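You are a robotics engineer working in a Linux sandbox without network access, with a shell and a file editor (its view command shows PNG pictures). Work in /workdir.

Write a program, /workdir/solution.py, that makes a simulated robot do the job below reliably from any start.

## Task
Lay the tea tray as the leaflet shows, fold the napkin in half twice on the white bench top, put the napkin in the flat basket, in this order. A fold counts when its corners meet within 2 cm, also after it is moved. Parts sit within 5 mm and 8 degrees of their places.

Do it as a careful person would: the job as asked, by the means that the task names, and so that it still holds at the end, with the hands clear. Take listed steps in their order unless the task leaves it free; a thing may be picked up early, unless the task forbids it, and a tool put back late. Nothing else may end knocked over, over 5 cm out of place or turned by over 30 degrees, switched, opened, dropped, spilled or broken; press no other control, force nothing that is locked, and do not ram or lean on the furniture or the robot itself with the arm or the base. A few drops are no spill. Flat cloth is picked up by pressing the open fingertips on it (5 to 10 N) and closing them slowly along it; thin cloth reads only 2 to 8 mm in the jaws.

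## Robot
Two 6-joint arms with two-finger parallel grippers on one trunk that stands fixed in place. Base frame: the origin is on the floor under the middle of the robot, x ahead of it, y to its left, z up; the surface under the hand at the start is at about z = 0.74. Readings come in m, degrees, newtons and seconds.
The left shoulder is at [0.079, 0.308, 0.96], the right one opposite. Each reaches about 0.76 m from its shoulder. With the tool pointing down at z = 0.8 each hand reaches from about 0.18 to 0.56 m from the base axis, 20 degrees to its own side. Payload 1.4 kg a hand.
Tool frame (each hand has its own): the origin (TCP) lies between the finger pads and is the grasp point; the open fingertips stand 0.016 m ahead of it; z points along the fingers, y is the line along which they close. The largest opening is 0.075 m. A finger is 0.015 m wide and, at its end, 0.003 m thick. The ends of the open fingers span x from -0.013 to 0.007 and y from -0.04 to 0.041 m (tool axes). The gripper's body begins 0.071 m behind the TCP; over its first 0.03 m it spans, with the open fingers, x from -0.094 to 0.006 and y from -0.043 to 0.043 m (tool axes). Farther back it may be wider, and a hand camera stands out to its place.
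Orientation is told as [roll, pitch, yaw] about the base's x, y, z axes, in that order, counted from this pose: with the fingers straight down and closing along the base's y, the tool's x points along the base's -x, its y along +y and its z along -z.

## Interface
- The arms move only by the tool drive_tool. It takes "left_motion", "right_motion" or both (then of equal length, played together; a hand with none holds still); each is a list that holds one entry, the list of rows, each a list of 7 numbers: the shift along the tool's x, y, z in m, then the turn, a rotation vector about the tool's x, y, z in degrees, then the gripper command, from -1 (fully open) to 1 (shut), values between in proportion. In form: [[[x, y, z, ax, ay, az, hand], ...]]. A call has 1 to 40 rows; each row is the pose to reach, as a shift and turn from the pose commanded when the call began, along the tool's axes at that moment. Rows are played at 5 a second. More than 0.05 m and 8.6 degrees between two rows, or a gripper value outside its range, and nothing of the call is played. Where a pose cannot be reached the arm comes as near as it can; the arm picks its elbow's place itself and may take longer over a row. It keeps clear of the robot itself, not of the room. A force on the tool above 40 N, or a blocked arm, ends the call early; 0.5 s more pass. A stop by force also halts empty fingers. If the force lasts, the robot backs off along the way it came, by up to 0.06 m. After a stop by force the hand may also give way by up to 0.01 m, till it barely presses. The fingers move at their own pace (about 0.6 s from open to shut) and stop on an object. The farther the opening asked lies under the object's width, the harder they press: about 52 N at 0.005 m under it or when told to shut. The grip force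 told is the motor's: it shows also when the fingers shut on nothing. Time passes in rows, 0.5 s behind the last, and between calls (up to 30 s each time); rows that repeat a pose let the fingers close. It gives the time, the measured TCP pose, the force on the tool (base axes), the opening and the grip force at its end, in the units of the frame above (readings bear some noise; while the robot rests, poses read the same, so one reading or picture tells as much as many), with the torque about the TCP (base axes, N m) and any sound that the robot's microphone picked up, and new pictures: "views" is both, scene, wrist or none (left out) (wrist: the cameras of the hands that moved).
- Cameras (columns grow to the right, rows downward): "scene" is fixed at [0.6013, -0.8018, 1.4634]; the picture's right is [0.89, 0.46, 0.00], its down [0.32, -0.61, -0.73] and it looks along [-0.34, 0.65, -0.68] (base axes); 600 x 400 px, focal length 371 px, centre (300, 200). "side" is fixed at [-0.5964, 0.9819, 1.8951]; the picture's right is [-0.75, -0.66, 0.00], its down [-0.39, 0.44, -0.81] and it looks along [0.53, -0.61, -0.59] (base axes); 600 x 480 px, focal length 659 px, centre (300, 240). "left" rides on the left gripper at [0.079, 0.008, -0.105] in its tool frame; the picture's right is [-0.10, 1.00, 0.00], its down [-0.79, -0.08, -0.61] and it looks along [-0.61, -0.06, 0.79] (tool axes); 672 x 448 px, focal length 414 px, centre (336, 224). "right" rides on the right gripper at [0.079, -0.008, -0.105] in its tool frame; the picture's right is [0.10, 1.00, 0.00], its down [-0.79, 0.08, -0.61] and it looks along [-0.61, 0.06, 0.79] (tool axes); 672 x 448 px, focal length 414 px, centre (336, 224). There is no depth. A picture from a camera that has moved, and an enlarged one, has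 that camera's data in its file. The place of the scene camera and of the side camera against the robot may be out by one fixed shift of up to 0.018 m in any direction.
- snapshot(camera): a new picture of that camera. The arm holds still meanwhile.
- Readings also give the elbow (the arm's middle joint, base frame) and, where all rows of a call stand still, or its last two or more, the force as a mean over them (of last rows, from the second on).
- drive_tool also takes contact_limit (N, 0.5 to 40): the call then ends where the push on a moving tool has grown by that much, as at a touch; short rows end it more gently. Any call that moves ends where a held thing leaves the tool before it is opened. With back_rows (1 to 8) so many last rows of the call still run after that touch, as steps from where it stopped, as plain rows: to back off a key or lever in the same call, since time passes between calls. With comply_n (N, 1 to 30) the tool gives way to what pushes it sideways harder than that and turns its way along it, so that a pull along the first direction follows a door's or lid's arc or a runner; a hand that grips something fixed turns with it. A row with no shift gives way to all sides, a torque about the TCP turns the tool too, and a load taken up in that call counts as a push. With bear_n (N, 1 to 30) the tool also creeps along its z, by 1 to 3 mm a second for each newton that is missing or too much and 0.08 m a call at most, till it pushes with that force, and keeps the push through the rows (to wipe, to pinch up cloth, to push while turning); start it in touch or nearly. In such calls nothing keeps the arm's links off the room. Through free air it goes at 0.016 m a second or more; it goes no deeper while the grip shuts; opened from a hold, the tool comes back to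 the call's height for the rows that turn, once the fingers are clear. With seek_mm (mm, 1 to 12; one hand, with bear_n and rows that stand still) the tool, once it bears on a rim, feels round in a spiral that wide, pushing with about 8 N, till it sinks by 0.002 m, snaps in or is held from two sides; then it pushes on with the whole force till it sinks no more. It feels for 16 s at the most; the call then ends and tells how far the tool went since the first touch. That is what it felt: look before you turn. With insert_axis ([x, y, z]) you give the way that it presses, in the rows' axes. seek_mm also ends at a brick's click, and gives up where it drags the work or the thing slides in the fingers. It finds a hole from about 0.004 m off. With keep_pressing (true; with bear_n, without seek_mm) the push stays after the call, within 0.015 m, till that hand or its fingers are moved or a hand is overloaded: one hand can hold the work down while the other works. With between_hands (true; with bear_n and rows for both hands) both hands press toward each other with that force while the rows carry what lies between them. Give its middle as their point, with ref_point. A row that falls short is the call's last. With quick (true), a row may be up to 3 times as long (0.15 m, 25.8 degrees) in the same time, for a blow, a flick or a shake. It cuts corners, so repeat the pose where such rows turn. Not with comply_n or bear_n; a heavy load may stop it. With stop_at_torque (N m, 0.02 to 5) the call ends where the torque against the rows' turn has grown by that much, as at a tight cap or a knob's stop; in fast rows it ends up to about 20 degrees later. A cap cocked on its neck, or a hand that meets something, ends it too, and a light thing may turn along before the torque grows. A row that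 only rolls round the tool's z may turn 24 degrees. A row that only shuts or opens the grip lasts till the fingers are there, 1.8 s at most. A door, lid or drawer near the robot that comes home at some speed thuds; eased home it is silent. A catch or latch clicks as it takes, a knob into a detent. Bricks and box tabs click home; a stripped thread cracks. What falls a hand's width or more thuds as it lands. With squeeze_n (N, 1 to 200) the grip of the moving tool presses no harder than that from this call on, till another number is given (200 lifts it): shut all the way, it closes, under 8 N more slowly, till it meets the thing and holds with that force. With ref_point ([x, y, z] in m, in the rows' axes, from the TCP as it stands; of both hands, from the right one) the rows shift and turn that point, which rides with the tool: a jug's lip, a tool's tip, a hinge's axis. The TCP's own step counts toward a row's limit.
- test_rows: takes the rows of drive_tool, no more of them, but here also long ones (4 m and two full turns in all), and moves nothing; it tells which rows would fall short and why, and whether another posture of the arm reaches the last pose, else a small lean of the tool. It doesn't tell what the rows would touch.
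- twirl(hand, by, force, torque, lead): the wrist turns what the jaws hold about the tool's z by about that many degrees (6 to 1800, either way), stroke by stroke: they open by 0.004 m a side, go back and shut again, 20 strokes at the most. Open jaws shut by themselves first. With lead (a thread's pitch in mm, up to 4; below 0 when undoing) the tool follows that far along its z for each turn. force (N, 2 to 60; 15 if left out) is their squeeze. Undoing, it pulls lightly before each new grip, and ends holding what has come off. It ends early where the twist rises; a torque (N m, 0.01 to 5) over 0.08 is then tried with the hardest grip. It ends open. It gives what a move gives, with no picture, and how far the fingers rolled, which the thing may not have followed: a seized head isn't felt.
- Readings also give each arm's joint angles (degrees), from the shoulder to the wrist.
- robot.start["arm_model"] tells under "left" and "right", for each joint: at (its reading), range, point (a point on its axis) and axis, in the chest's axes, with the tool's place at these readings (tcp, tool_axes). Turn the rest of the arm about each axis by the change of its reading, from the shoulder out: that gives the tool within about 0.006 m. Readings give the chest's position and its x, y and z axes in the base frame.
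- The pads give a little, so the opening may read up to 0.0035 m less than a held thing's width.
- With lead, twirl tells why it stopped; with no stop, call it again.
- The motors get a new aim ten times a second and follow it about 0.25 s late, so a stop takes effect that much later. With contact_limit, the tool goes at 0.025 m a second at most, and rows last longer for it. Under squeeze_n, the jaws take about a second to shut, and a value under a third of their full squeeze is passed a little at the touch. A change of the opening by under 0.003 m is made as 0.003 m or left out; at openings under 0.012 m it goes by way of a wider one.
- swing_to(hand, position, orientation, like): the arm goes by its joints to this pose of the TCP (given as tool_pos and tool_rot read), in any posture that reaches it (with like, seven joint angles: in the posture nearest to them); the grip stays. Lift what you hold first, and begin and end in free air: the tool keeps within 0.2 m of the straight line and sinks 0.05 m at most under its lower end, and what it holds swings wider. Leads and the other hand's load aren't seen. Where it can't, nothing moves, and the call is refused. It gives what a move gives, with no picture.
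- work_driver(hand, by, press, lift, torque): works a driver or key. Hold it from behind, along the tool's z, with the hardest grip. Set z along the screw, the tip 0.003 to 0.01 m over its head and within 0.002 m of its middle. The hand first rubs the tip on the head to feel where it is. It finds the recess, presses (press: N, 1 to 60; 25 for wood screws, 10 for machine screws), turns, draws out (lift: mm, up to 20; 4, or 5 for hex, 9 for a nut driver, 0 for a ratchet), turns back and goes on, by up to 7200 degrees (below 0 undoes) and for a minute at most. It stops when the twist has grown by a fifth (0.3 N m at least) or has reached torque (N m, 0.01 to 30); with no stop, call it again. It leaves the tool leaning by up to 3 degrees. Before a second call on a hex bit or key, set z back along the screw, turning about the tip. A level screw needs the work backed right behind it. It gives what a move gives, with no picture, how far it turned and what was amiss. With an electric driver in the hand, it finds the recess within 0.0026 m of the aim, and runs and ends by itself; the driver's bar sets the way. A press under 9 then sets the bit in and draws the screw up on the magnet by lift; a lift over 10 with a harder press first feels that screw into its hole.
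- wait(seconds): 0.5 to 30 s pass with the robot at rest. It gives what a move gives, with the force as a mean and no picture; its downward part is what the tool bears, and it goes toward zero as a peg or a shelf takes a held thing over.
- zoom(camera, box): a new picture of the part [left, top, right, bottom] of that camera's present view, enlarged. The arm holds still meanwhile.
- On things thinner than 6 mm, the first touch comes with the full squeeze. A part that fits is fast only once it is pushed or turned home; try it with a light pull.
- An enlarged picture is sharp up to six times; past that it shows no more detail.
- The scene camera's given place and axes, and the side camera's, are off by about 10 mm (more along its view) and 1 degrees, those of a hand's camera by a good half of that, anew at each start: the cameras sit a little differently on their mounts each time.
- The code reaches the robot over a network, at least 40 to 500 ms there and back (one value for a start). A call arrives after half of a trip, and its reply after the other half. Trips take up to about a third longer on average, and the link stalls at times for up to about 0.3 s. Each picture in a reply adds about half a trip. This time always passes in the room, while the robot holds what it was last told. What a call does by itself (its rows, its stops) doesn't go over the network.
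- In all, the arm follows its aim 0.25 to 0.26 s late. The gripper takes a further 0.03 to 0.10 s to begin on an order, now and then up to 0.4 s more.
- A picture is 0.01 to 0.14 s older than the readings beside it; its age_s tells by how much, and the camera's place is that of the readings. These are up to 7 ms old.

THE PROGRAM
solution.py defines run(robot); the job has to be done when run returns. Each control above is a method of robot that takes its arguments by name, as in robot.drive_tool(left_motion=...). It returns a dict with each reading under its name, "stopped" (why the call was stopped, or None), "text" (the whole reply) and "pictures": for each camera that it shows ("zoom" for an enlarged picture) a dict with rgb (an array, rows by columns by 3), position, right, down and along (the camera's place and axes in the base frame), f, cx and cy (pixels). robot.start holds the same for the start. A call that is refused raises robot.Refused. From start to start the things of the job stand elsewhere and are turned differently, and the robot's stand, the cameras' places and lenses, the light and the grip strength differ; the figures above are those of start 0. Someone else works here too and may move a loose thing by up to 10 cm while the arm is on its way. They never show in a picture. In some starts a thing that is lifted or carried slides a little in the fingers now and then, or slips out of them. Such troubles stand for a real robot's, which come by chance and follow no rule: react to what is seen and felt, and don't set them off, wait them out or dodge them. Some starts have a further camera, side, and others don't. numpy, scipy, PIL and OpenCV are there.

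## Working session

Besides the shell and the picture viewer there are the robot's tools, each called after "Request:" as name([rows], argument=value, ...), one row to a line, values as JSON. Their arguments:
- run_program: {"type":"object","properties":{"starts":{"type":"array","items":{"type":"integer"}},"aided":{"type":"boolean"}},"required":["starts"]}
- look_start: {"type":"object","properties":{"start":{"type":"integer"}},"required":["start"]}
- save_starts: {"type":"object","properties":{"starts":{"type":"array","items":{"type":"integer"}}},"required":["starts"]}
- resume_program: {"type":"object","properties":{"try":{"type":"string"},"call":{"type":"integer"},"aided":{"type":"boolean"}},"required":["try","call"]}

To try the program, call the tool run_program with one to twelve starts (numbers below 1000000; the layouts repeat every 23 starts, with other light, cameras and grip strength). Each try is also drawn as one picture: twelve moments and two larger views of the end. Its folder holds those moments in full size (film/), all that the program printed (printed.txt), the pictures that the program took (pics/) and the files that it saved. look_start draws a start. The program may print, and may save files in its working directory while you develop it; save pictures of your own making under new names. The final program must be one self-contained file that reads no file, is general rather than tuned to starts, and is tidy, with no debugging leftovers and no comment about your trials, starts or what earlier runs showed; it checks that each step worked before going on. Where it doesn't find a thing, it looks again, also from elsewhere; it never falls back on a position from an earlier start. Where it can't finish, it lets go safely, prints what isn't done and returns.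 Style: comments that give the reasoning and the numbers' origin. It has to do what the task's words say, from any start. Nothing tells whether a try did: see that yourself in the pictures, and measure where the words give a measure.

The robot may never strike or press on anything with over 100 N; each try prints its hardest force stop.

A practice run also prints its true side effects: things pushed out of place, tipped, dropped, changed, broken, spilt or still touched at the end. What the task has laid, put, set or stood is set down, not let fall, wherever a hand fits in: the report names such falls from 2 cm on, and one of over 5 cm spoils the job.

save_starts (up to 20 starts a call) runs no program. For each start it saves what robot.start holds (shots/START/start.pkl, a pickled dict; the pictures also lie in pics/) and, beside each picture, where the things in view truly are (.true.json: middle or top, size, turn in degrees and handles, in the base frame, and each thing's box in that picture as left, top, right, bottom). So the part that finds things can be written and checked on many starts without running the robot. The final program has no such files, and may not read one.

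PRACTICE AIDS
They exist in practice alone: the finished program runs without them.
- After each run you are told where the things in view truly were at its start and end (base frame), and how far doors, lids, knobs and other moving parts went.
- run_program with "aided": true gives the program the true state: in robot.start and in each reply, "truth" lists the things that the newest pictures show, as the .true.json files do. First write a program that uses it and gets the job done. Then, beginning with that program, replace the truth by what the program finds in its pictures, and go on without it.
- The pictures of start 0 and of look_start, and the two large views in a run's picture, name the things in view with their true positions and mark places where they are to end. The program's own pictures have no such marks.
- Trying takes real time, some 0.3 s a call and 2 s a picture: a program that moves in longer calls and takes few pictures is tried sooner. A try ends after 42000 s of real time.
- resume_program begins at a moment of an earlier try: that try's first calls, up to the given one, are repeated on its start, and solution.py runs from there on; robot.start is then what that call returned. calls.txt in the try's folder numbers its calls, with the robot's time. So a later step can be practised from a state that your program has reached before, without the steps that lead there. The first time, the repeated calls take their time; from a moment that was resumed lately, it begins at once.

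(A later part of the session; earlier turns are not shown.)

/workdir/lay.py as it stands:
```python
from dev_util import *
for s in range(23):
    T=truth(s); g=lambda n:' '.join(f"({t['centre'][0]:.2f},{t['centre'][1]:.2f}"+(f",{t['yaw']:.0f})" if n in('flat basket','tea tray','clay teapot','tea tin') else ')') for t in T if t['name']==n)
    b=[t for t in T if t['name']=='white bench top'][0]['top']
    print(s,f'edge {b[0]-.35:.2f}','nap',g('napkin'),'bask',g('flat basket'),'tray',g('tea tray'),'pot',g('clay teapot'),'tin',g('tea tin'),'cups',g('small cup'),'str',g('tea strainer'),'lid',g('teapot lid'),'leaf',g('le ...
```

```bash
cd /workdir && cat src/10_geometry.py src/20_arm.py src/25_body.py
```

```text
from collections import namedtuple
from contextlib import suppress
from copy import copy
from functools import cached_property, partial
from itertools import chain, islice, product

import cv2
import numpy as np
from scipy.optimize import least_squares
from scipy.spatial import cKDTree
from scipy.spatial.distance import cdist
from scipy.spatial.transform import Rotation

BENCH = 0.74
UP = np.array([0.0, 0.0, 1.0])
FINGERS_DOWN = np.diag([-1.0, 1.0, -1.0])
rad = np.radians


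class Trouble(Exception):
    """A step did not work; the caller may look again and retry."""


def turn(vector):
    """Rotation matrix of a rotation vector."""
    return cv2.Rodrigues(np.asarray(vector, float))[0]


def turn_of(matrix):
    """Rotation vector of a rotation matrix."""
    return Rotation.from_matrix(matrix).as_rotvec()


def about_z(angle):
    return turn([0.0, 0.0, angle])


def hand_axes(yaw, tilt):
    """Tool axes with level jaws, the fingers leaning by tilt toward the compass direction yaw."""
    return about_z(yaw) @ turn([0.0, -tilt, 0.0]) @ FINGERS_DOWN


def wrapped(angle):
    return (angle + np.pi) % (2 * np.pi) - np.pi


def heading(vector):
    return np.arctan2(vector[1], vector[0])


def flat(angle):
    return np.array([np.cos(angle), np.sin(angle), 0.0])


def unit(vector):
    return vector / np.linalg.norm(vector, axis=-1, keepdims=True)


def at_height(point, z):
    return np.array([point[0], point[1], z])


def apart(a, b):
    """Distance of two points as seen from above."""
    return float(np.hypot(a[0] - b[0], a[1] - b[1]))


def squared_up(matrix):
    u, _, v = np.linalg.svd(matrix)
    return u @ v


# ---------------------------------------------------------------- the arms

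JOINTS = [0, 1, 3, 4, 5, 6]  # the third of the seven readings is not a joint
FULL_GAP = 0.075
FINGERTIP = 0.016  # ahead of the TCP
# Nominal place and rotation vector of each hand camera in its tool frame.
MOUNTS = {'left': ([0.0792, 0.0079, -0.1054], [-0.4969, -0.5473, 1.6017]),
          'right': ([0.0794, -0.0078, -0.1045], [-0.5336, -0.4839, 1.4153])}
# How far each joint trails its command when it slides (friction over stiffness).
FRICTION = rad([0.24, 0.65, 0.55, 0.42, 0.40, 0.40])
# The joints' stiffness in N m per radian, from how far the arm gives under a known push.
STIFFNESS = np.array([80.0, 80.0, 80.0, 10.0, 10.0, 10.0])
# How far each joint gives beyond its reading, per metre of lever to the hand's weight.
GIVE = np.array([0.0, 0.02, 0.0, 0.18, 0.2, 0.0])
# The elbow is straight at 14 degrees. Near that the arm can no longer correct its reach, and
# the joints' friction reads as a force large enough to stop it; so it stays well bent if it can.
LEAST_ELBOW, EASY_ELBOW = rad(22), rad(44)


class Arm:
    """Kinematics, calibration and state of one arm.

    Joint angles are always the motors' readings. Poses are true ones: the
    wrist sits some degrees off its readings and the whole arm a few
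    centimetres off its place, which `offset` and `shift` make good.
    """

    def __init__(self, start, side):
        model, chest = start['arm_model'][side], np.array(start['chest position'])
        self.side, self.sign = side, 1 if side == 'left' else -1
        self.model_at = rad(model['at'])[JOINTS]
        self.low, self.high = rad(model['range'])[JOINTS].T + rad([[2.5], [-2.5]])
        self.low[2] = LEAST_ELBOW
        self.points = np.array(model['point'])[JOINTS] + chest
        self.axes = unit(np.array(model['axis'])[JOINTS])
        self.tcp = np.array(model['tcp']) + chest
        self.tool_axes = squared_up(np.array(model['tool_axes']).T)
        self.offset, self.shift = np.zeros(6), np.zeros(3)
        self.mount, self.mount_axes = np.array(MOUNTS[side][0]), turn(MOUNTS[side][1])
        self.q = self.model_at.copy()
        self.read(start)
        self.jaws = self.gap            # the opening last asked for
        self.goal = self.q.copy()       # where the joints were last meant to go
        self.drag = np.zeros(6)         # the command's lead over that, against friction
        self.sag = np.zeros(6)          # and against load, learnt from the readings
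        self.aim = self.chain(self.q)[:2]
        self.load = self.held = None    # the part in the fingers, and its pose in the tool frame
        self.way_back = None          # the move that would return it
        self.white = np.full(3, 150, np.float32)  # the bench as this hand's camera last saw it

    def chain(self, q):
        """Tool place and axes, and each joint's point and axis, of the ideal arm."""
        axes, place = np.eye(3), np.zeros(3)
        points, directions = np.empty((6, 3)), np.empty((6, 3))
        for i in range(6):
            point = self.points[i]
            points[i], directions[i] = axes @ point + place, axes @ self.axes[i]
            step = turn(self.axes[i] * (q[i] - self.model_at[i]))
            place, axes = place + axes @ (point - step @ point), axes @ step
        return axes @ self.tcp + place, axes @ self.tool_axes, points, directions

    def unchain(self, place, axes, seed, low, high):
        """Joint angles of the ideal arm for a pose, and how far they miss it."""
        q, miss = np.clip(seed, low, high), np.inf
        for _ in range(40):
            p, r, points, directions = self.chain(q)
            error = np.r_[place - p, 0.2 * turn_of(axes @ r.T)]
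            before, miss = miss, np.linalg.norm(error)
            if miss < 3e-5 or abs(before - miss) < 2e-3 * miss:
                break
            jacobian = np.vstack([np.cross(directions, p - points).T, 0.2 * directions.T])
            step = np.linalg.solve(jacobian.T @ jacobian + 1e-5 * np.eye(6), jacobian.T @ error)
            q = np.clip(q + step * min(1.0, 0.5 / (abs(step).max() + 1e-9)), low, high)
        return q, miss

    def joints_read_at(self, place, axes):
        """Joint readings behind a pose reading, which is finer than they are."""
        return self.unchain(place, axes, self.q, self.low - 0.08, self.high + 0.08)[0]

    def read(self, reply):
        self.q = rad(reply[self.side + '_joint angles'])[JOINTS]
        axes = Rotation.from_euler('xyz', reply[self.side + '_tool_rot'], degrees=True).as_matrix()
        self.q = self.joints_read_at(np.array(reply[self.side + '_tool_pos']), axes @ FINGERS_DOWN)
        self.gap = reply[self.side + '_finger_gap']
        self.force = np.array(reply[self.side + '_force'])

    def give(self, q):
        place, axes, points, directions = self.chain(q)
        lever = place - 0.1 * axes[:, 2] - points
        return GIVE * (directions[:, 1] * lever[:, 0] - directions[:, 0] * lever[:, 1])

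    def true_chain(self, q):
        place, axes, points, _ = self.chain(q + self.offset + self.give(q + self.offset))
        return place + self.shift, axes, points + self.shift

    def pose(self, q=None):
        return self.true_chain(self.q if q is None else q)[:2]

    def bearing(self, place):
        """Compass direction and distance of a place from the shoulder's upright axis."""
        way = place - self.shift - self.points[0]
        return heading(way), np.hypot(way[0], way[1])

    def solve(self, place, axes, seed=None):
        """Joint readings that put the tool truly at this pose, or None."""
        if seed is None:
            azimuth = self.bearing(place)[0]
            twist = wrapped(heading(axes[:, 1]) - np.pi / 2 - azimuth)
            seed = np.array([-self.sign * azimuth, 0.6, 1.4, 0.9, np.pi / 2, self.sign * twist])
        q, miss = self.unchain(place - self.shift, axes, seed + self.offset,
                               self.low + self.offset, self.high + self.offset)
        return q - self.offset - self.give(q - self.give(q)) if miss < 3e-4 else None

    def tips(self):
        place, axes = self.pose()
        return place + FINGERTIP * axes[:, 2]

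    def lead_per_newton(self, q):
        """The command's lead that presses the fingertips straight down.

        A command that merely lies below the bench would also tip the hand, for the joints give unequally.
        """
        place, axes, points, directions = self.chain(q + self.offset)
        return -np.cross(directions, place + FINGERTIP * axes[:, 2] - points)[:, 2] / STIFFNESS

    def rows(self, track, gaps, pushes):
        """drive_tool rows for a track of joint angles, led ahead by friction, sag and the push."""
        place, axes = self.aim
        rows = []
        for q, gap, push in zip(track, gaps, pushes):
            self.drag = np.clip(self.drag + 6 * (q - self.goal), -FRICTION, FRICTION)
            self.goal = q
            lead = self.drag + self.sag + push * self.lead_per_newton(q)
            self.aim = self.chain(np.clip(q + lead, self.low - 0.035, self.high + 0.035))[:2]
            rows.append([*(axes.T @ (self.aim[0] - place)), *np.degrees(turn_of(axes.T @ self.aim[1])),
                         np.clip(1 - 2 * gap / FULL_GAP, -1, 1)])
        self.jaws = gaps[-1]
        return [[[float(value) for value in row] for row in rows]]

    def learn_miss(self):
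        """Lead the next command by what the last one missed; a joint that must turn back crosses its friction."""
        miss = self.goal - self.q
        back = (miss * self.drag < 0) & (abs(miss) > rad(0.12))
        self.drag[back] = 0.5 * FRICTION[back] * np.sign(miss[back])
        self.sag = np.clip(self.sag + 0.9 * miss, -rad(4), rad(4))


class Body:
    """Moves the arms and takes their pictures."""

    def __init__(self, robot):
        self.robot = robot
        self.left, self.right = self.arms = Arm(robot.start, 'left'), Arm(robot.start, 'right')

    def other(self, arm):
        return self.right if arm is self.left else self.left

    def take(self, reply):
        for arm in self.arms:
            arm.read(reply)
        return reply

    def play(self, tracks, gaps=None, pushes=None, **options):
        """Play joint tracks ({arm: rows}) of equal length; gaps and pushes give each arm's opening and downward push."""
        count = len(next(iter(tracks.values())))
        plans = {arm: (track, np.broadcast_to((gaps or {}).get(arm, arm.jaws), count),
                       np.broadcast_to((pushes or {}).get(arm, 0.0), count)) for arm, track in tracks.items()}
        for first in range(0, count, 40):
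            motions = {arm.side + '_motion': arm.rows(*(column[first:first + 40] for column in plan))
                       for arm, plan in plans.items()}
            reply = self.take(self.robot.drive_tool(**motions, **options))
            if reply['stopped'] or 'out of reach' in reply['text']:
                for arm in tracks:
                    self.lose_aim(arm)
                return False
        return True

    @staticmethod
    def lose_aim(arm):
        """After a stop the robot's command lies about where the arm is."""
        arm.goal, arm.drag, arm.sag = arm.q.copy(), np.zeros(6), np.zeros(6)
        arm.aim = arm.chain(arm.q)[:2]

    def renew_aim(self, arm):
        """In free air, command the present pose outright, so that the command is known again."""
        place, axes = arm.chain(arm.q)[:2]
        angles = Rotation.from_matrix(axes @ FINGERS_DOWN).as_euler('xyz', degrees=True)
        self.lose_aim(arm)
        try:
            self.take(self.robot.swing_to(hand=arm.side, position=place.tolist(), orientation=angles.tolist(),
                                          like=np.insert(np.degrees(arm.q), 2, 0.0).tolist()))
        except self.robot.Refused:
            pass

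    def settle(self, arms, within=0.001, tries=4):
        """Nudge the command till the readings are at the goal."""
        for _ in range(tries):
            off = [arm for arm in arms if np.linalg.norm(arm.pose()[0] - arm.pose(arm.goal)[0]) > within]
            if not off:
                break
            for arm in off:
                arm.learn_miss()
            self.play({arm: [arm.goal] for arm in off})

    def look(self, arm):
        picture = self.robot.snapshot(camera=arm.side)['pictures'][arm.side]
        return View(picture, arm)


def filled(corners, step):
    """Joint postures with more put between them, so that no joint turns by over `step` at once."""
    return [corners[0]] + [q for a, b in zip(corners, corners[1:])
                           for q in np.linspace(a, b, 2 + int(abs(b - a).max() / step))[1:]]


def paced(arm, corners, step, sweep=rad(6.5)):
    """Rows through joint postures, at most `step` metres and `sweep` apart, easing in and out."""
    fine = np.array(filled(corners, 0.1))
    poses = [arm.pose(q) for q in fine]
    lengths = [max(np.linalg.norm(b[0] - a[0]) / step, np.linalg.norm(turn_of(b[1] @ a[1].T)) / sweep, 1e-6)
               for a, b in zip(poses, poses[1:])]
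    along = np.r_[0, np.cumsum(lengths)]
    count = int(np.ceil(along[-1] + 1))
    speeds = np.minimum(1, 0.5 * np.minimum(np.arange(1, count + 1), np.arange(count, 0, -1)))
    marks = np.cumsum(speeds) / speeds.sum() * along[-1]
    return np.array([np.interp(marks, along, column) for column in fine.T]).T


def straight(arm, start, place, axes, spacing=0.015):
    """Postures along a straight line from posture `start` to a pose, or None."""
    p, r = arm.pose(start)
    swing = turn_of(axes @ r.T)
    count = int(max(np.linalg.norm(place - p) / spacing, np.linalg.norm(swing) / 0.12)) + 1
    track = [start]
    for t in np.arange(1, count + 1) / count:
        track.append(arm.solve(p + t * (place - p), turn(t * swing) @ r, track[-1]))
        if track[-1] is None:
            return None
    return track
```

```bash
cd /workdir && cat src/50_room.py src/80_napkin.py exp/nap.py exp/devlog.py mk.sh build.sh tr.sh seq.py
```

```text
# ---------------------------------------------------------------- keeping clear

def finger_balls():
    """Balls (x, y, z, radius) that fill one finger, in the tool frame with y from its inner face."""
    balls = []
    for z in (0.014, 0.008, 0.001, -0.008, -0.019, -0.032, -0.047, -0.062):
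        radius = np.interp(z, [-0.07, -0.051, -0.013, 0.016], [0.026, 0.021, 0.007, 0.003]) / 2
        far = np.interp(z, [-0.065, -0.033, 0.001, 0.016], [-0.09, -0.048, -0.018, -0.0054])
        count = int((0.006 - far) / max(2.5 * radius, 0.008)) + 1
        balls += [(x, radius, z, radius) for x in np.linspace(far + radius, 0.006 - radius, count)]
    return np.array(balls)


FINGER_BALLS = finger_balls()
OPEN_FINGERS = np.vstack([(FINGER_BALLS + [0, FULL_GAP / 2, 0, 0]) * [1, side, 1, 1] for side in (1, -1)])
# The gripper's body, the wrist behind it (0.044 off the TCP) and the camera's rod, with some room to spare.
HAND_BALLS = np.array([(x, y, -0.09, 0.022) for x in (-0.076, -0.044, -0.012) for y in (-0.028, 0, 0.028)]
                      + [(-0.044, 0, z, 0.04) for z in (-0.125, -0.16, -0.2)]
                      + [(x, 0, -0.116, 0.012) for x in (0.005, 0.025, 0.045, 0.065)])
# The slab that carries the shoulders, as the robot's own reach test bounds it.
SLAB_FRONT, SLAB_TOP, SLAB_HALF = 0.15, 0.85, 0.52
# From the camera toward the middle of what the fingers leave free of its picture (tool axes).
SIGHT_LINE = np.array([-0.454, 0.0, 0.891])
RISES = (0, 0.008, 0.016, 0.028, 0.042, 0.06, 0.085, 0.12, 0.16)


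def arm_balls(arm, q, gap):
    """Balls that fill the arm from its elbow on: (centres, radii), the fingers' first."""
    place, axes, joints = arm.true_chain(q)
    finger = FINGER_BALLS + [0, gap / 2, 0, 0]
    camera = np.r_[arm.mount - 0.009 * arm.mount_axes[:, 2], 0.017]
    hand = np.vstack([finger, finger * [1, -1, 1, 1], HAND_BALLS, camera])
    motor = joints[5] + 0.065 * unit(np.cross(np.cross(axes[:, 2], joints[4] - joints[5]), axes[:, 2])) + 0.03 * -axes[:, 2]
    links = np.vstack([motor, np.linspace(joints[3], joints[2], 6), np.linspace(joints[2], joints[1], 6)[1:4]])
    return np.vstack([place + hand[:, :3] @ axes.T, links]), np.r_[hand[:, 3], np.full(len(links), 0.045)]


def rim_points(landmark, half, top):
    """Points along the top of a landmark's rectangular rim."""
    t = np.linspace(-1, 1, 60)
    square = np.vstack([np.c_[t, 0 * t + side][:, ::way] for side in (-1, 1) for way in (-1, 1)])
    return np.c_[landmark.place[:2] + square * half @ landmark.axes[:2, :2].T, np.full(len(square), top)]


class Room:
    """What is known to stand on the bench, and the ways round it."""

    def __init__(self, body):
        self.body, self.parts = body, []
        self.tray = self.basket = None
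        self.leaflet = Leaflet([0.63, 0.0, BENCH], 0.0, 1.0)
        self.unknown = 0.08        # up to this height anything may stand, till the parts are found
        self.label_known = False   # whether the tin's turn has been read off an edge of its label

    def others(self, part):
        return [other for other in self.parts if other is not part]

    def note_label(self, tin, view, others=()):
        self.label_known |= read_label(tin, view, others, guess=not self.label_known)

    def gauge(self, arm, near=(), alone=False):
        """A function that tells the least distance of the arm (posture, opening) from everything.

        The parts in `near` are being worked on and may come 8 mm closer. `alone` leaves the other arm out.
        """
        things = [part.at(part.kind.shape.skin) for part in self.parts if part not in near and part is not arm.load]
        things += [rim_points(thing, half, top) for thing, half, top
                   in ((self.tray, TRAY_HALF, TRAY_RIM), (self.basket, BASKET_HALF, BASKET_RIM)) if thing]
        trees = [(cKDTree(np.vstack(points)), allowance) for points, allowance
                 in ((things, 0.0), ([part.at(part.kind.shape.skin) for part in near], 0.008)) if points]
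        other = self.body.other(arm)
        other_centres, other_radii = arm_balls(other, other.goal, other.jaws)
        fingers, ground = 2 * len(FINGER_BALLS), BENCH + self.unknown
        load = arm.load and arm.held[0] + arm.load.kind.shape.skin[::3] @ arm.held[1].T

        def clearance(q, gap):
            centres, radii = arm_balls(arm, q, gap)
            distances = [] if alone else [(cdist(centres, other_centres) - radii[:, None] - other_radii).min() - 0.01]
            centres, radii = centres[:-3], radii[:-3]
            distances += [(centres[fingers:, 2] - radii[fingers:]).min() - ground, centres[:, 2].min() - ground + 0.012]
            if load is not None:
                place, axes = arm.pose(q)
                centres, radii = np.vstack([centres, place + load @ axes.T]), np.r_[radii, np.zeros(len(load))]
            for gaps in (from_trunk(centres), self.leaflet.distance(centres),
                         *(tree.query(centres, distance_upper_bound=0.1)[0] + more for tree, more in trees)):
                distances.append((gaps - radii).min())
            # The robot refuses to bring the camera or the open fingers near its trunk, and goes by its readings in that.
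            place, axes = arm.chain(q)[:2]
            guarded = np.vstack([OPEN_FINGERS, np.r_[MOUNTS[arm.side][0], 0.006]])
            return min(*distances, (from_trunk(place + guarded[:, :3] @ axes.T) - guarded[:, 3]).min() - 0.02)
        return clearance

    def route(self, arm, goal, gap, near=()):
        """Postures from where the arm is to `goal` that keep clear, or None.

        A part may slip from the fingers, so it stays upright and as low as it can: each 25 mm
        above its lower end counts as much as going the way once more.
        """
        clearance = self.gauge(arm, near)
        ends = [(arm.pose(q)[0], clearance(q, gap) - 0.002) for q in (arm.goal, goal)]

        def clear(q):
            # 15 mm all round, or what the two ends leave while the hand is near them.
            return q is not None and clearance(q, gap) > min(
                0.015, *(space + 0.1 * apart(arm.pose(q)[0], end) for end, space in ends))
        best, least = None, np.inf
        for bow in (0, 0.04, -0.04, 0.08, -0.08, 0.13, -0.13, 0.2, -0.2):
            stations = sweep(arm, arm.goal, goal, bow)
            places = np.array([place for place, _, _ in stations])
            steps = np.linalg.norm(np.gradient(places, axis=0), axis=1) + 1e-3
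            rises, cost = [], steps.sum()
            for step, (place, axes, seed) in zip(steps, stations):
                if cost < least:
                    rises.append(next((rise for rise in RISES if clear(drawn_in(arm, place + rise * UP, axes, seed))), np.inf))
                    cost += step * rises[-1] / (0.025 if arm.load else 0.2)
            if cost < least:
                track = over_rises(arm, stations, rises, goal)
                if track and all(map(clear, track)):
                    best, least = track, cost
        return best

    def follow(self, arm, track, step=0.04, gap=None, **options):
        """Move through postures in free air."""
        if not self.body.play({arm: paced(arm, track, step)}, None if gap is None else {arm: gap}, **options):
            self.body.renew_aim(arm)
            raise Trouble(f'the {arm.side} arm was stopped on its way')

    def go(self, arm, goal, gap=FULL_GAP, near=()):
        """Take the empty hand to a posture; False if there is no clear way."""
        track = self.route(arm, goal, max(gap, arm.jaws), near)
        if track:
            self.follow(arm, track, gap=gap)
        return bool(track)

    def park(self, arm):
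        """Take the hand up and out to its own side."""
        goal = arm.solve(np.array([0.22, 0.55 * arm.sign, 1.02]), hand_axes(0.9 * arm.sign, 0.3))
        if abs(goal - arm.goal).max() > 0.2 and not self.go(arm, goal):
            raise Trouble(f'no way to take the {arm.side} arm aside')

    def peer(self, arm, spot, yaw, tilt, distance):
        """A picture of a spot, from as near to this direction (degrees) and distance as can be, or None."""
        clearance = self.gauge(arm)
        options = product((0, 15, -15, 35, -35), (0, 8, -8, 16, 26, 36), (1, 0.88, 1.12, 0.76, 1.3))
        for swing, lean, share in sorted(options, key=lambda o: abs(o[0]) / 2 + abs(o[1]) + 60 * abs(o[2] - 1)):
            axes = hand_axes(rad(yaw + swing), rad(tilt + lean))
            goal = arm.solve(spot - axes @ (share * distance * SIGHT_LINE + arm.mount), axes)
            try:
                if goal is not None and goal[2] > EASY_ELBOW and clearance(goal, FULL_GAP) > 0.02 and self.go(arm, goal):
                    return self.body.look(arm)
            except Trouble:
                break
        return None


def from_trunk(points):
    """Distance of points from the slab and the two shoulder posts on it."""
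    x, y, z = points.T
    beyond = np.maximum(np.c_[x - SLAB_FRONT, abs(y) - SLAB_HALF, z - SLAB_TOP], 0)
    return np.minimum(np.linalg.norm(beyond, axis=1), np.maximum(np.hypot(x - 0.06, abs(y) - 0.3) - 0.06, z - 1.02))


def drawn_in(arm, place, axes, seed):
    """The posture for a pose; where reach runs out, the hand draws back toward the shoulder. None if that fails."""
    there = arm.pose(seed)
    if np.allclose(there[0], place, atol=1e-4) and np.allclose(there[1], axes, atol=1e-3):
        return seed
    back = -flat(arm.bearing(place)[0])
    postures = (arm.solve(place + by * back, axes, seed) for by in (0, 0.008, 0.02, 0.04, 0.07, 0.11))
    return next((q for q in postures if q is not None and q[2] > min(seed[2], EASY_ELBOW) - 0.03), None)


def lifted(arm, q, z):
    """Postures that raise the TCP to a height, as far as it will go."""
    (place, axes), track = arm.pose(q), [q]
    for height in np.linspace(place[2], z, int((z - place[2]) / 0.015) + 2)[1:] if z > place[2] + 0.002 else ():
        higher = drawn_in(arm, at_height(place, height), axes, track[-1])
        track += [] if higher is None else [higher]
    return track


def sweep(arm, start, end, bow):
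    """Stations (place, axes, posture near it) on the joints' way, bowed aside in a half ellipse that deep."""
    p, far = arm.pose(start)[0], arm.pose(end)[0]
    aside = flat(heading(far - p) + np.pi / 2)
    count = int(max((np.linalg.norm(far - p) + 2 * abs(bow)) / 0.02, abs(end - start).max() / 0.12)) + 3
    stations = []
    for angle in np.linspace(0, np.pi, count):
        q = start + (end - start) * (angle / np.pi + (1 - np.cos(angle)) / 2) / 2
        place, axes = arm.pose(q)
        if arm.load:
            place, axes = at_height(place, min(p[2], far[2])), turn(np.cross(axes @ arm.held[1][:, 2], UP)) @ axes
        stations.append((place + bow * np.sin(angle) * aside, axes, q))
    return stations


def over_rises(arm, stations, rises, goal):
    """A track, in steps of 0.06 rad at most, that passes each station and its neighbours that high up, or None."""
    index = np.arange(len(rises))
    heights = np.array([place[2] for place, _, _ in stations]) + rises
    heights[[0, -1]] = np.maximum(heights[[0, -1]], [arm.pose(q)[0][2] for q in (arm.goal, goal)])
    if arm.load or max(rises) > 0:
        heights = (heights - 0.025 * np.maximum(abs(index - index[:, None]) - 1, 0)).max(axis=1)
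    corners = [drawn_in(arm, at_height(place, z), axes, seed) for (place, axes, seed), z in zip(stations, heights)]
    if any(q is None for q in corners):
        return None
    return filled(lifted(arm, arm.goal, heights[0]) + corners[1:-1] + lifted(arm, goal, heights[-1])[::-1], 0.06)


# ---------------------------------------------------------------- the napkin

NAPKIN = Kind('napkin', None, [((0.14, 0.8), (-0.1, 0.035))], None)
NAPKIN_SIDE = 0.304
LAYER = 0.002
CLOTH_STEP = 0.002
CLOTH_GRID = grid_over([0.13, -0.62], [0.76, 0.42], CLOTH_STEP)


class Cloth:
    """The napkin's outline as seen from above, pieced together from pictures."""

    def __init__(self, room, views, level=BENCH + LAYER):
        views = [view.without(room.parts) for view in views]
        red = sum(view.from_above(tint_of(view, NAPKIN), CLOTH_GRID, level) for view in views)
        shown = sum(view.from_above(view.clear, CLOTH_GRID, level) for view in views)
        # The tray's wood is reddish too.
        off_tray = (abs(room.tray.local(np.insert(CLOTH_GRID, 2, BENCH, axis=-1))[..., :2]) > TRAY_HALF + 0.008).any(axis=-1)
        self.seen, red = shown > 0.9, red * off_tray / np.maximum(shown, 0.9)
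        # Closing by 14 mm takes out the white stripes.
        self.mask = cv2.morphologyEx((red > 0.5).astype(np.uint8), cv2.MORPH_CLOSE, np.ones((7, 7)))
        contour = max(cv2.findContours(self.mask, cv2.RETR_EXTERNAL, cv2.CHAIN_APPROX_NONE)[0], key=len, default=())
        if len(contour) < 60:
            raise Trouble('the napkin is not to be seen')
        columns, rows = contour[:, 0].T
        self.outline = np.insert(CLOTH_GRID[rows, columns], 2, BENCH, axis=1)
        self.sure = cv2.erode(self.seen.astype(np.uint8), np.ones((9, 9)))[rows, columns] > 0
        (x, y), _, degrees = cv2.minAreaRect(self.outline[:, :2].astype(np.float32))
        self.middle, self.axes = np.array([x, y, BENCH]), about_z(rad((degrees + 45) % 90 - 45))
        self.size = np.ptp(self.outline @ self.axes, axis=0)[:2]

    def farthest(self, direction):
        return self.outline[(self.outline @ direction).argmax()]

    def hem(self, point, outward):
        """Where the line through a point leaves the outline in this direction."""
        near = self.outline[abs((self.outline - point) @ np.cross(UP, outward)) < 0.007]
        reach = (near - point) @ outward
        return point + np.median(reach[reach > reach.max() - 0.008]) * outward

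    def middle_of_side(self, outward):
        """The point of a side that lies halfway between the two hems that meet it."""
        along = np.cross(UP, outward)
        ends = [self.hem(self.farthest(outward + way) - 0.018 * outward, way) for way in (along, -along)]
        return self.hem((ends[0] + ends[1]) / 2, outward)


def find_napkin(room, spot, level=BENCH + LAYER):
    """Look at the napkin, which lay about this spot, till all of its outline has been seen."""
    views = []
    for swing in (35, -20, 60, 0, -50, 30):
        arm = min(room.body.arms, key=lambda arm: arm.bearing(spot)[1])
        views += islice(looks_at(room, spot, [swing * -arm.sign], 0, 0.38), 1)
        with suppress(Trouble):
            cloth = Cloth(room, views, level) if views else None
            if cloth and cloth.sure.mean() > 0.97:
                return cloth
            spot = cloth.outline[~cloth.sure].mean(axis=0) if cloth else spot
    raise Trouble('the napkin is not to be seen whole')


class Pinch(namedtuple('Pinch', 'arm tips yaw side tilt roll')):
    """A hand at the cloth's hem, known by the middle of its fingertips.

    The cloth lies to the left (side 1) or right (-1) of the hand's yaw; `roll` lowers the outer finger.
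    """

    @property
    def inward(self):
        return flat(self.yaw + self.side * np.pi / 2)

    def shifted(self, by):
        return self._replace(tips=self.tips + by)

    def posture(self, seed=None):
        axes = turn(self.roll * np.cross(self.inward, UP)) @ hand_axes(self.yaw, self.tilt)
        return self.arm.solve(self.tips - FINGERTIP * axes[:, 2], axes, seed)


def pinch_at(arm, tips, inward, roll):
    side = min((1, -1), key=lambda side: abs(wrapped(heading(inward) - side * np.pi / 2 - arm.bearing(tips)[0])))
    return Pinch(arm, tips, heading(inward) - side * np.pi / 2, side, 0.0, roll)


def leaned(room, pinches, rolls=None, gap=0.0):
    """These pinches with the leans, nearest to their own, at which they are in easy reach and keep clear."""
    choices = []
    for pinch in pinches:
        clearance, found = room.gauge(pinch.arm, alone=True), []
        for tilt, roll in product(rad(np.arange(0, 41, 8)), [pinch.roll] if rolls is None else rolls):
            option = pinch._replace(tilt=tilt, roll=roll)
            q = option.posture()
            if q is not None and q[2] > EASY_ELBOW and clearance(q, gap) > 0.003:
                cost = np.hypot(tilt - pinch.tilt, roll - pinch.roll) + 0.5 * np.hypot(tilt, roll - 0.15)
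                found.append((cost + 4 * max(0, abs(q[5]) - 1.85), option, arm_balls(pinch.arm, q, gap)))
        choices.append(found)
    best, least = None, np.inf
    for pair in sorted(product(*choices), key=lambda pair: sum(choice[0] for choice in pair)):
        costs, options, balls = zip(*pair)
        if sum(costs) > least:
            break
        space = between(*balls) if len(balls) > 1 else 1.0
        if space > 0.012 and sum(costs) + 25 * max(0, 0.04 - space) < least:
            best, least = options, sum(costs) + 25 * max(0, 0.04 - space)
    if not best:
        raise Trouble('the hands do not reach the napkin there')
    return best


def between(one, other):
    """The least distance between two sets of balls."""
    return (cdist(one[0], other[0]) - one[1][:, None] - other[1]).min()


def move_pinches(room, stages, step=0.015, gaps=None, count=None, **options):
    """Move the hands together through stages, each a pinch for every hand; the first is where they are."""
    tracks = {pinch.arm: [pinch.arm.goal] for pinch in stages[0]}
    for before, after in zip(stages, stages[1:]):
        rows = count or 1 + int(max(max(np.linalg.norm(b.tips - a.tips) / step,
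                                        np.linalg.norm([b.yaw - a.yaw, b.tilt - a.tilt, b.roll - a.roll]) / rad(5))
                                    for a, b in zip(before, after)))
        for (a, b), t in product(zip(before, after), np.arange(1, rows + 1) / rows):
            pinch = Pinch(a.arm, *(x + t * (y - x) for x, y in zip(a[1:], b[1:])))
            tracks[a.arm].append(pinch.posture(tracks[a.arm][-1]))
            if tracks[a.arm][-1] is None:
                raise Trouble(f'the {a.arm.side} arm does not reach that far')
    return room.body.play({arm: track[1:] for arm, track in tracks.items()}, gaps, **options)


AIR_ROLLS = rad([-16, -6, 4, 14, 24])


def drape(room, pinches, marks):
    """Stages that take the line between the fingertips through marks: (its middle, its turn from now)."""
    middle = np.mean([pinch.tips for pinch in pinches], axis=0)
    stages, last = [tuple(pinches)], (middle, 0.0)
    for mark in marks:
        count = 1 + int(max(np.linalg.norm(mark[0] - last[0]) / 0.1, abs(mark[1] - last[1]) / 0.5))
        for t in np.arange(1, count + 1) / count:
            place, angle = (x + t * (y - x) for x, y in zip(last, mark))
            stages.append(leaned(room, [now._replace(tips=place + about_z(angle) @ (first.tips - middle), yaw=first.yaw + angle)
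                                        for first, now in zip(pinches, stages[-1])], AIR_ROLLS))
        last = mark
    return stages
import os
def setup(robot):
    robot=LOG[0]=Logged(robot); B=Body(robot); room=Room(B); n=os.getcwd().split('start')[-1]; c=CALS[n]
    for a in B.arms:
        o,sh,m,r=map(np.array,c[a.side]); a.offset,a.shift,a.mount,a.mount_axes=o,sh,m,turn(r); B.renew_aim(a)
    room.tray,room.basket=Tray(*c['marks'][0]),Basket(*c['marks'][1]); room.unknown=0; room.leaflet=Leaflet([.69,0,BENCH],0.,1.)
    K={'small cup':CUP,'tea tin':TIN,'tea strainer':STRAINER,'teapot lid':LID,'clay teapot':TEAPOT}
    for t in robot.start['truth']:
        if t['name'] in K:
            p=at_height(t['centre'],BENCH); R=about_z(rad(t['yaw']))
            room.parts.append(Part(K[t['name']],p-R@[.022,.0145,0]*(t['name']=='clay teapot'),R))
    return robot,room,n
def nap(robot,label=''):
    for t in robot.last.get('truth',[]):
        if t['name']=='napkin':
            C=np.array(t['own_corners']); d=lambda i,j:((C[i]-C[j])*1e3@about_z(getattr(nap,'ang',0.))).round().astype(int)[:2].tolist()
            if label: trace('NAP',label,'top %d'%((t['top_z']-BENCH)*1e3),'open',t['lies_open'],'x',d(3,0),d(2,1),'y',d(0,1),d(3,2),'max %d'%(cdist(C,C).max()*1e3),'z',((C[:,2]-BENCH)*1e3).round().astype(int))
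            return C
def shot(robot,at,half=55):
    p=robot.start['pictures']['scene']; l=np.array([p['right'],p['down'],p['along']])@(at-p['position']); u=np.array([p['cx'],p['cy']])+p['f']*l[:2]/l[2]
    robot.zoom(camera='scene',box=[int(u[0]-1.5*half),int(u[1]-half),int(u[0]+1.5*half),int(u[1]+half)])
import pickle, time
class Logged:
    """dev only: records every call"""
    def __init__(s,robot):
        s.__dict__.update(r=robot,start=robot.start,Refused=robot.Refused,log=[],tag='',last=robot.start,truth={})
    def __getattr__(s,n):
        f=getattr(s.r,n)
        def call(**k):
            r=f(**k)
            if 'clock' in r: s.last=r
            rec={a:b for a,b in r.items() if a!='pictures'}
            rec['pictures']={c:dict({a:b for a,b in p.items() if a!='rgb'},png=cv2.imencode('.png',np.asarray(p['rgb']))[1]) for c,p in r.get('pictures',{}).items()}
            s.log.append(dict(n=len(s.log)+1,call=n,args=k,tag=s.tag,r=rec))
            return r
        return call
    def extra(s): return [l for l in s.last['text'].split('\n') if not l.startswith(('left_','right_','chest','clock','left joints','right joints'))]
    def save(s,**k): pickle.dump(dict(start=s.start,log=s.log,**k),open('log.pkl','wb'))
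LOG=[None]
def trace(*a):
    r=LOG[0]; print(len(r.log) if r else '',*[np.array2string(x,precision=3,suppress_small=True,separator=',').replace(' ','') if isinstance(x,np.ndarray) else x for x in a],file=TRACE)
    if r and a[0] in('HOP',): r.tag=a[1]
import sys,io
TRACE=open('trace.txt','w',buffering=1)

def save_room(robot,room):
    robot.save(cal={a.side:(a.offset,a.shift,a.mount,a.mount_axes) for a in room.body.arms},marks=[t and (*t.place[:2],t.yaw) for t in (room.tray,room.basket)])
#!/bin/sh
cd /workdir; cat src/*.py exp/devlog.py exp/cals.py exp/nap.py "$@" > solution.py
#!/bin/bash
cd /workdir
if [ -z "$1" ]; then cat src/*.py > solution.py; else cat src/*.py exp/devlog.py "$@" > solution.py; fi
cat src/*.py > lib.py
python3 -c "import ast;ast.parse(open('solution.py').read())"; date
#!/bin/bash
# tr.sh RUN [grep -v pattern]
for d in /workdir/runs/$1_start*; do echo == ${d##*start}; grep -v -e "'inset'" -e 'NAP start' ${2:+-e "$2"} $d/trace.txt | sed -E 's/NAP //; s/open [0-9.]+ //; s/, /,/g; s/roll //g; s/^[0-9]+    moved/   m/; s/; the commanded.*//; s/ z \[[0-4],[0-4],[0-4],[0-4]\]//' | cut -c1-130; done
import sys
from dev_util import *
# seq.py cols scale tag run:start,...  all pictures of a tag ; optional slice a:b
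cols=int(sys.argv[1]); sc=float(sys.argv[2]); ims=[];lab=[]
for spec in sys.argv[3:]:
    run,starts,tag,*sl=spec.split('/')
    for s in starts.split(','):
        L=loadlog(f'{run}_start{s}'); es=[e for e in L['log'] if e['r'].get('pictures') and e['tag']==tag]
        if sl: es=[es[int(i)] for i in sl[0].split(',') if -len(es)<=int(i)<len(es)]
        for e in es:
            im=pic(e)['rgb']
            if e['args'].get('camera') in('left','right'): im=im[::-1,::-1]
            ims.append(cv2.resize(im,(int(672*sc),int(448*sc)),interpolation=cv2.INTER_AREA)); lab.append(f"{s} {e['n']} {e['args'].get('camera','')[:1]}")
sheet(ims,cols,'v/a.png',lab)
```

```bash
cd /workdir
for s in 100 102 111 20 103; do echo == $s; grep -E "F1|SECOND|FIRST|lifted|wedged" runs/031_start$s/trace.txt | cut -c1-150; done; ls runs/031_start100; tail -25 runs/031_start100/calls.txt | cut -c1-120; cat dev_util.py; python3 lay.py | cut -c1-200
```

```text
== 100
2 FIRST [0.4,0.02,0.74] -0.2792526803190927
20 F1 [-0.,-3.] [7.,-3.] len 302 [-1.,-0.] -1
20 SECOND [0.399,0.02,0.74] A [45,-25,90] [45,10,-90] B [55,-8,90] [28,-8,90] sp 22
28 wedged l [3.,-1.5,4.4] 1.3 0.0445
32 lifted l [1.2,-0.8,0.6] -2.8 0.0
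73 wedged r [0.8,-1.4,2.1] 3.2 0.056
== 102
2 FIRST [0.415,0.035,0.74] -0.2792526803190927
20 F1 [-2.,-4.] [6.,-4.] len 301 [3.,1.] 1
20 SECOND [0.418,0.036,0.74] A [45,-25,90] [45,0,-90] B [45,-16,90] [28,-16,90] sp 17
== 111
2 FIRST [0.445,-0.04,0.74] -0.2792526803190927
21 F1 [-3.,-3.] [7.,-3.] len 302 [1.,1.] 0
21 SECOND [0.446,-0.039,0.74] A [55,-25,90] [55,10,-90] B [45,-8,90] [28,-8,90] sp 22
== 20
2 FIRST [0.49,-0.055,0.74] -0.13962634015954636
21 F1 [3.,-6.] [7.,-6.] len 301 [-1.,4.] 1
21 SECOND [0.489,-0.051,0.74] A [55,-25,90] [55,10,-90] B [45,-16,90] [28,-16,90] sp 12
28 wedged l [-1.4,-1.4,0.7] 2.7 0.0437
34 lifted l [-0.7,-0.9,0.9] -2.3 0.0016
== 103
2 FIRST [0.43,-0.01,0.74] 0.0
21 F1 [21.,-0.] [32.,-0.] len 301 [-20.,-8.] -2
21 SECOND [0.41,-0.018,0.74] A [45,-25,90] [45,0,-70] B [45,-8,90] [28,-8,90] sp 21
28 wedged l [-0.7,2.2,1.7] 3.5 0.0437
34 lifted l [0.9,0.1,0.2] -1.5 0.0016
calls.txt
film
film.png
log.pkl
pics
printed.txt
solution.py
trace.txt
62 147.2 s zoom
63 149.2 s drive_tool
64 153.7 s drive_tool
65 158.4 s drive_tool
66 158.7 s zoom
67 163.3 s drive_tool
68 164.7 s drive_tool
69 165.7 s drive_tool
70 166.8 s drive_tool
71 167.8 s drive_tool
72 169.8 s drive_tool
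73 172.0 s drive_tool
74 174.0 s drive_tool
75 175.2 s drive_tool
76 176.4 s drive_tool
77 178.1 s drive_tool
78 178.3 s zoom
79 182.1 s drive_tool
80 182.4 s zoom
81 186.4 s drive_tool
82 186.7 s zoom
83 188.6 s drive_tool
84 190.8 s drive_tool
85 194.0 s drive_tool
86 194.3 s zoom
import pickle, json, numpy as np, cv2
from PIL import Image
def load(s): return pickle.load(open(f'/workdir/shots/{s}/start.pkl','rb'))
def truth(s):
    import glob
    out=[]
    for f in glob.glob(f'/workdir/shots/{s}/pics/*.true.json'):
        for t in json.load(open(f))['things']:
            key=(t['name'],tuple(t.get('centre',t.get('top'))))
            if key not in [k for k,_ in out]: out.append((key,t))
    return [t for _,t in out]
def sheet(ims,cols,path,labels=None):
    h=max(i.shape[0] for i in ims); w=max(i.shape[1] for i in ims)
    rows=(len(ims)+cols-1)//cols
    S=np.zeros((rows*h,cols*w,3),np.uint8)
    for k,i in enumerate(ims):
        i=np.ascontiguousarray(i).copy()
        if i.ndim==2: i=np.dstack([i]*3)
        if labels: cv2.putText(i,str(labels[k]),(4,16),0,0.55,(255,255,0),2)
        S[k//cols*h:k//cols*h+i.shape[0],k%cols*w:k%cols*w+i.shape[1]]=i
    Image.fromarray(S).save(path)
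def loadlog(run):
    L=pickle.load(open(f'/workdir/runs/{run}/log.pkl','rb'))
    last=L['start']
    for e in L['log']:
        if 'clock' in e['r']: last=e['r']
        e['last']=last
    return L
def pic(e):
    c,p=next(iter(e['r']['pictures'].items()))
    return dict(p,rgb=cv2.imdecode(p['png'],1))
0 edge 0.18 nap (0.38,-0.15) bask (0.28,-0.45,-91) tray (0.31,0.22,-93) pot (0.52,0.07,4) tin (0.43,0.40,87) cups (0.58,0.26) (0.44,-0.38) (0.61,-0.47) str (0.56,-0.35) lid (0.44,-0.49) leaf (0.74,-0.
1 edge 0.23 nap (0.43,-0.05) bask (0.34,-0.38,-94) tray (0.34,0.30,-93) pot (0.59,0.21,25) tin (0.51,0.38,99) cups (0.63,0.38) (0.63,-0.23) (0.55,-0.38) str (0.59,-0.47) lid (0.52,-0.26) leaf 
2 edge 0.23 nap (0.45,0.05) bask (0.35,-0.28,-99) tray (0.37,0.39,-87) pot (0.58,0.32,0) tin (0.76,0.35,-31) cups (0.65,0.53) (0.68,-0.34) (0.64,-0.24) str (0.55,-0.17) lid (0.55,-0.35) leaf 
3 edge 0.18 nap (0.38,-0.05) bask (0.35,-0.37,13) tray (0.31,0.28,-87) pot (0.52,0.17,-8) tin (0.48,0.43,-46) cups (0.51,0.33) (0.60,-0.55) (0.59,-0.18) str (0.60,-0.00) lid (0.54,-0.46) leaf 
4 edge 0.18 nap (0.33,-0.09) bask (0.29,-0.39,-91) tray (0.31,0.24,-96) pot (0.56,0.14,1) tin (0.50,0.36,23) cups (0.71,0.19) (0.55,-0.42) (0.61,-0.18) str (0.61,-0.34) lid (0.45,-0.33) leaf 
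5 edge 0.23 nap (0.43,-0.05) bask (0.35,-0.35,-102) tray (0.36,0.26,-90) pot (0.58,0.17,-7) tin (0.54,0.40,117) cups (0.67,0.32) (0.63,-0.22) (0.56,-0.44) str (0.52,-0.24) lid (0.67,-0.52) leaf 
6 edge 0.18 nap (0.36,0.10) bask (0.35,-0.20,-102) tray (0.32,0.47,88) pot (0.54,0.41,-46) tin (0.48,0.54,74) cups (0.60,0.26) (0.62,-0.14) (0.46,-0.38) str (0.55,-0.41) lid (0.59,0.01) leaf (0.76,0.1
7 edge 0.18 nap (0.35,-0.15) bask (0.29,-0.42,-90) tray (0.28,0.22,-83) pot (0.58,0.09,3) tin (0.55,0.27,26) cups (0.46,0.21) (0.45,-0.65) (0.61,-0.32) str (0.56,-0.52) lid (0.54,-0.43) leaf 
8 edge 0.18 nap (0.38,-0.00) bask (0.30,-0.32,-93) tray (0.32,0.42,-77) pot (0.54,0.25,10) tin (0.62,0.45,-54) cups (0.30,0.23) (0.51,-0.21) (0.51,-0.43) str (0.60,-0.33) lid (0.50,-0.30) leaf 
9 edge 0.18 nap (0.38,-0.15) bask (0.31,-0.43,-92) tray (0.35,0.13,-180) pot (0.57,0.18,82) tin (0.48,0.33,-168) cups (0.58,0.00) (0.54,-0.55) (0.57,-0.63) str (0.59,-0.14) lid (0.60,-0.31) leaf 
10 edge 0.18 nap (0.38,-0.00) bask (0.29,-0.31,-86) tray (0.30,0.35,-91) pot (0.53,0.23,-14) tin (0.71,0.34,104) cups (0.48,0.46) (0.55,-0.20) (0.66,-0.27) str (0.46,-0.19) lid (0.57,-0.46) leaf 
11 edge 0.18 nap (0.38,-0.00) bask (0.28,-0.29,-91) tray (0.37,0.49,86) pot (0.55,0.25,-9) tin (0.59,0.38,-148) cups (0.62,0.48) (0.70,-0.27) (0.55,-0.36) str (0.55,-0.45) lid (0.46,-0.28) leaf 
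12 edge 0.18 nap (0.37,-0.11) bask (0.29,-0.39,-85) tray (0.36,0.24,-81) pot (0.57,0.17,180) tin (0.60,0.43,-125) cups (0.55,0.33) (0.58,-0.35) (0.66,-0.44) str (0.52,-0.47) lid (0.56,-0.26) leaf 
13 edge 0.18 nap (0.37,-0.01) bask (0.29,-0.30,-89) tray (0.28,0.33,-90) pot (0.50,0.22,4) tin (0.53,0.44,-97) cups (0.55,0.37) (0.69,-0.43) (0.52,-0.35) str (0.57,-0.15) lid (0.46,-0.49) leaf 
14 edge 0.18 nap (0.36,-0.05) bask (0.33,-0.33,-83) tray (0.33,0.25,-98) pot (0.53,0.19,-96) tin (0.61,0.33,-168) cups (0.39,0.49) (0.51,-0.36) (0.46,-0.53) str (0.67,-0.36) lid (0.58,-0.12) leaf 
15 edge 0.23 nap (0.48,0.04) bask (0.35,-0.22,-84) tray (0.35,0.37,-93) pot (0.55,0.28,-7) tin (0.65,0.47,126) cups (0.35,0.56) (0.55,-0.23) (0.61,-0.38) str (0.50,-0.41) lid (0.67,-0.18) leaf 
16 edge 0.18 nap (0.38,-0.05) bask (0.29,-0.36,-91) tray (0.30,0.24,-93) pot (0.50,0.23,-14) tin (0.49,0.48,78) cups (0.47,0.40) (0.51,-0.26) (0.58,-0.18) str (0.47,-0.39) lid (0.58,-0.35) leaf (0.77,
17 edge 0.23 nap (0.39,-0.15) bask (0.36,-0.46,-91) tray (0.34,0.16,-89) pot (0.54,0.09,-6) tin (0.57,0.23,167) cups (0.62,0.36) (0.56,-0.38) (0.58,-0.54) str (0.63,-0.14) lid (0.71,-0.37) leaf 
18 edge 0.23 nap (0.42,-0.16) bask (0.38,-0.43,-98) tray (0.35,0.15,-85) pot (0.59,0.19,-22) tin (0.36,0.34,1) cups (0.66,0.34) (0.58,-0.38) (0.68,-0.41) str (0.57,-0.48) lid (0.72,-0.57) leaf 
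19 edge 0.23 nap (0.45,-0.06) bask (0.34,-0.34,-84) tray (0.36,0.28,-90) pot (0.56,0.19,3) tin (0.76,0.27,-118) cups (0.49,0.48) (0.54,-0.30) (0.53,-0.40) str (0.71,-0.32) lid (0.74,-0.41) leaf 
20 edge 0.18 nap (0.46,-0.14) bask (0.32,-0.44,-91) tray (0.32,0.15,-95) pot (0.53,0.16,176) tin (0.44,0.32,-13) cups (0.61,0.33) (0.58,-0.32) (0.48,-0.53) str (0.48,-0.41) lid (0.58,-0.59) leaf 
21 edge 0.23 nap (0.41,-0.05) bask (0.37,-0.32,-92) tray (0.37,0.24,-90) pot (0.57,0.18,1) tin (0.38,0.45,-75) cups (0.55,0.37) (0.63,-0.20) (0.59,-0.47) str (0.58,-0.32) lid (0.37,-0.52) leaf (0.75,0
22 edge 0.18 nap (0.41,-0.11) bask (0.29,-0.40,-84) tray (0.31,0.20,-90) pot (0.56,0.14,9) tin (0.47,0.29,65) cups (0.67,0.26) (0.66,-0.37) (0.53,-0.43) str (0.58,-0.28) lid (0.64,-0.53) leaf 
```

```bash
cd /workdir && python3 seq.py 3 0.75 031/20,103,101/lift 031/20,103,101/enter/0
```

```text
(no output)
```

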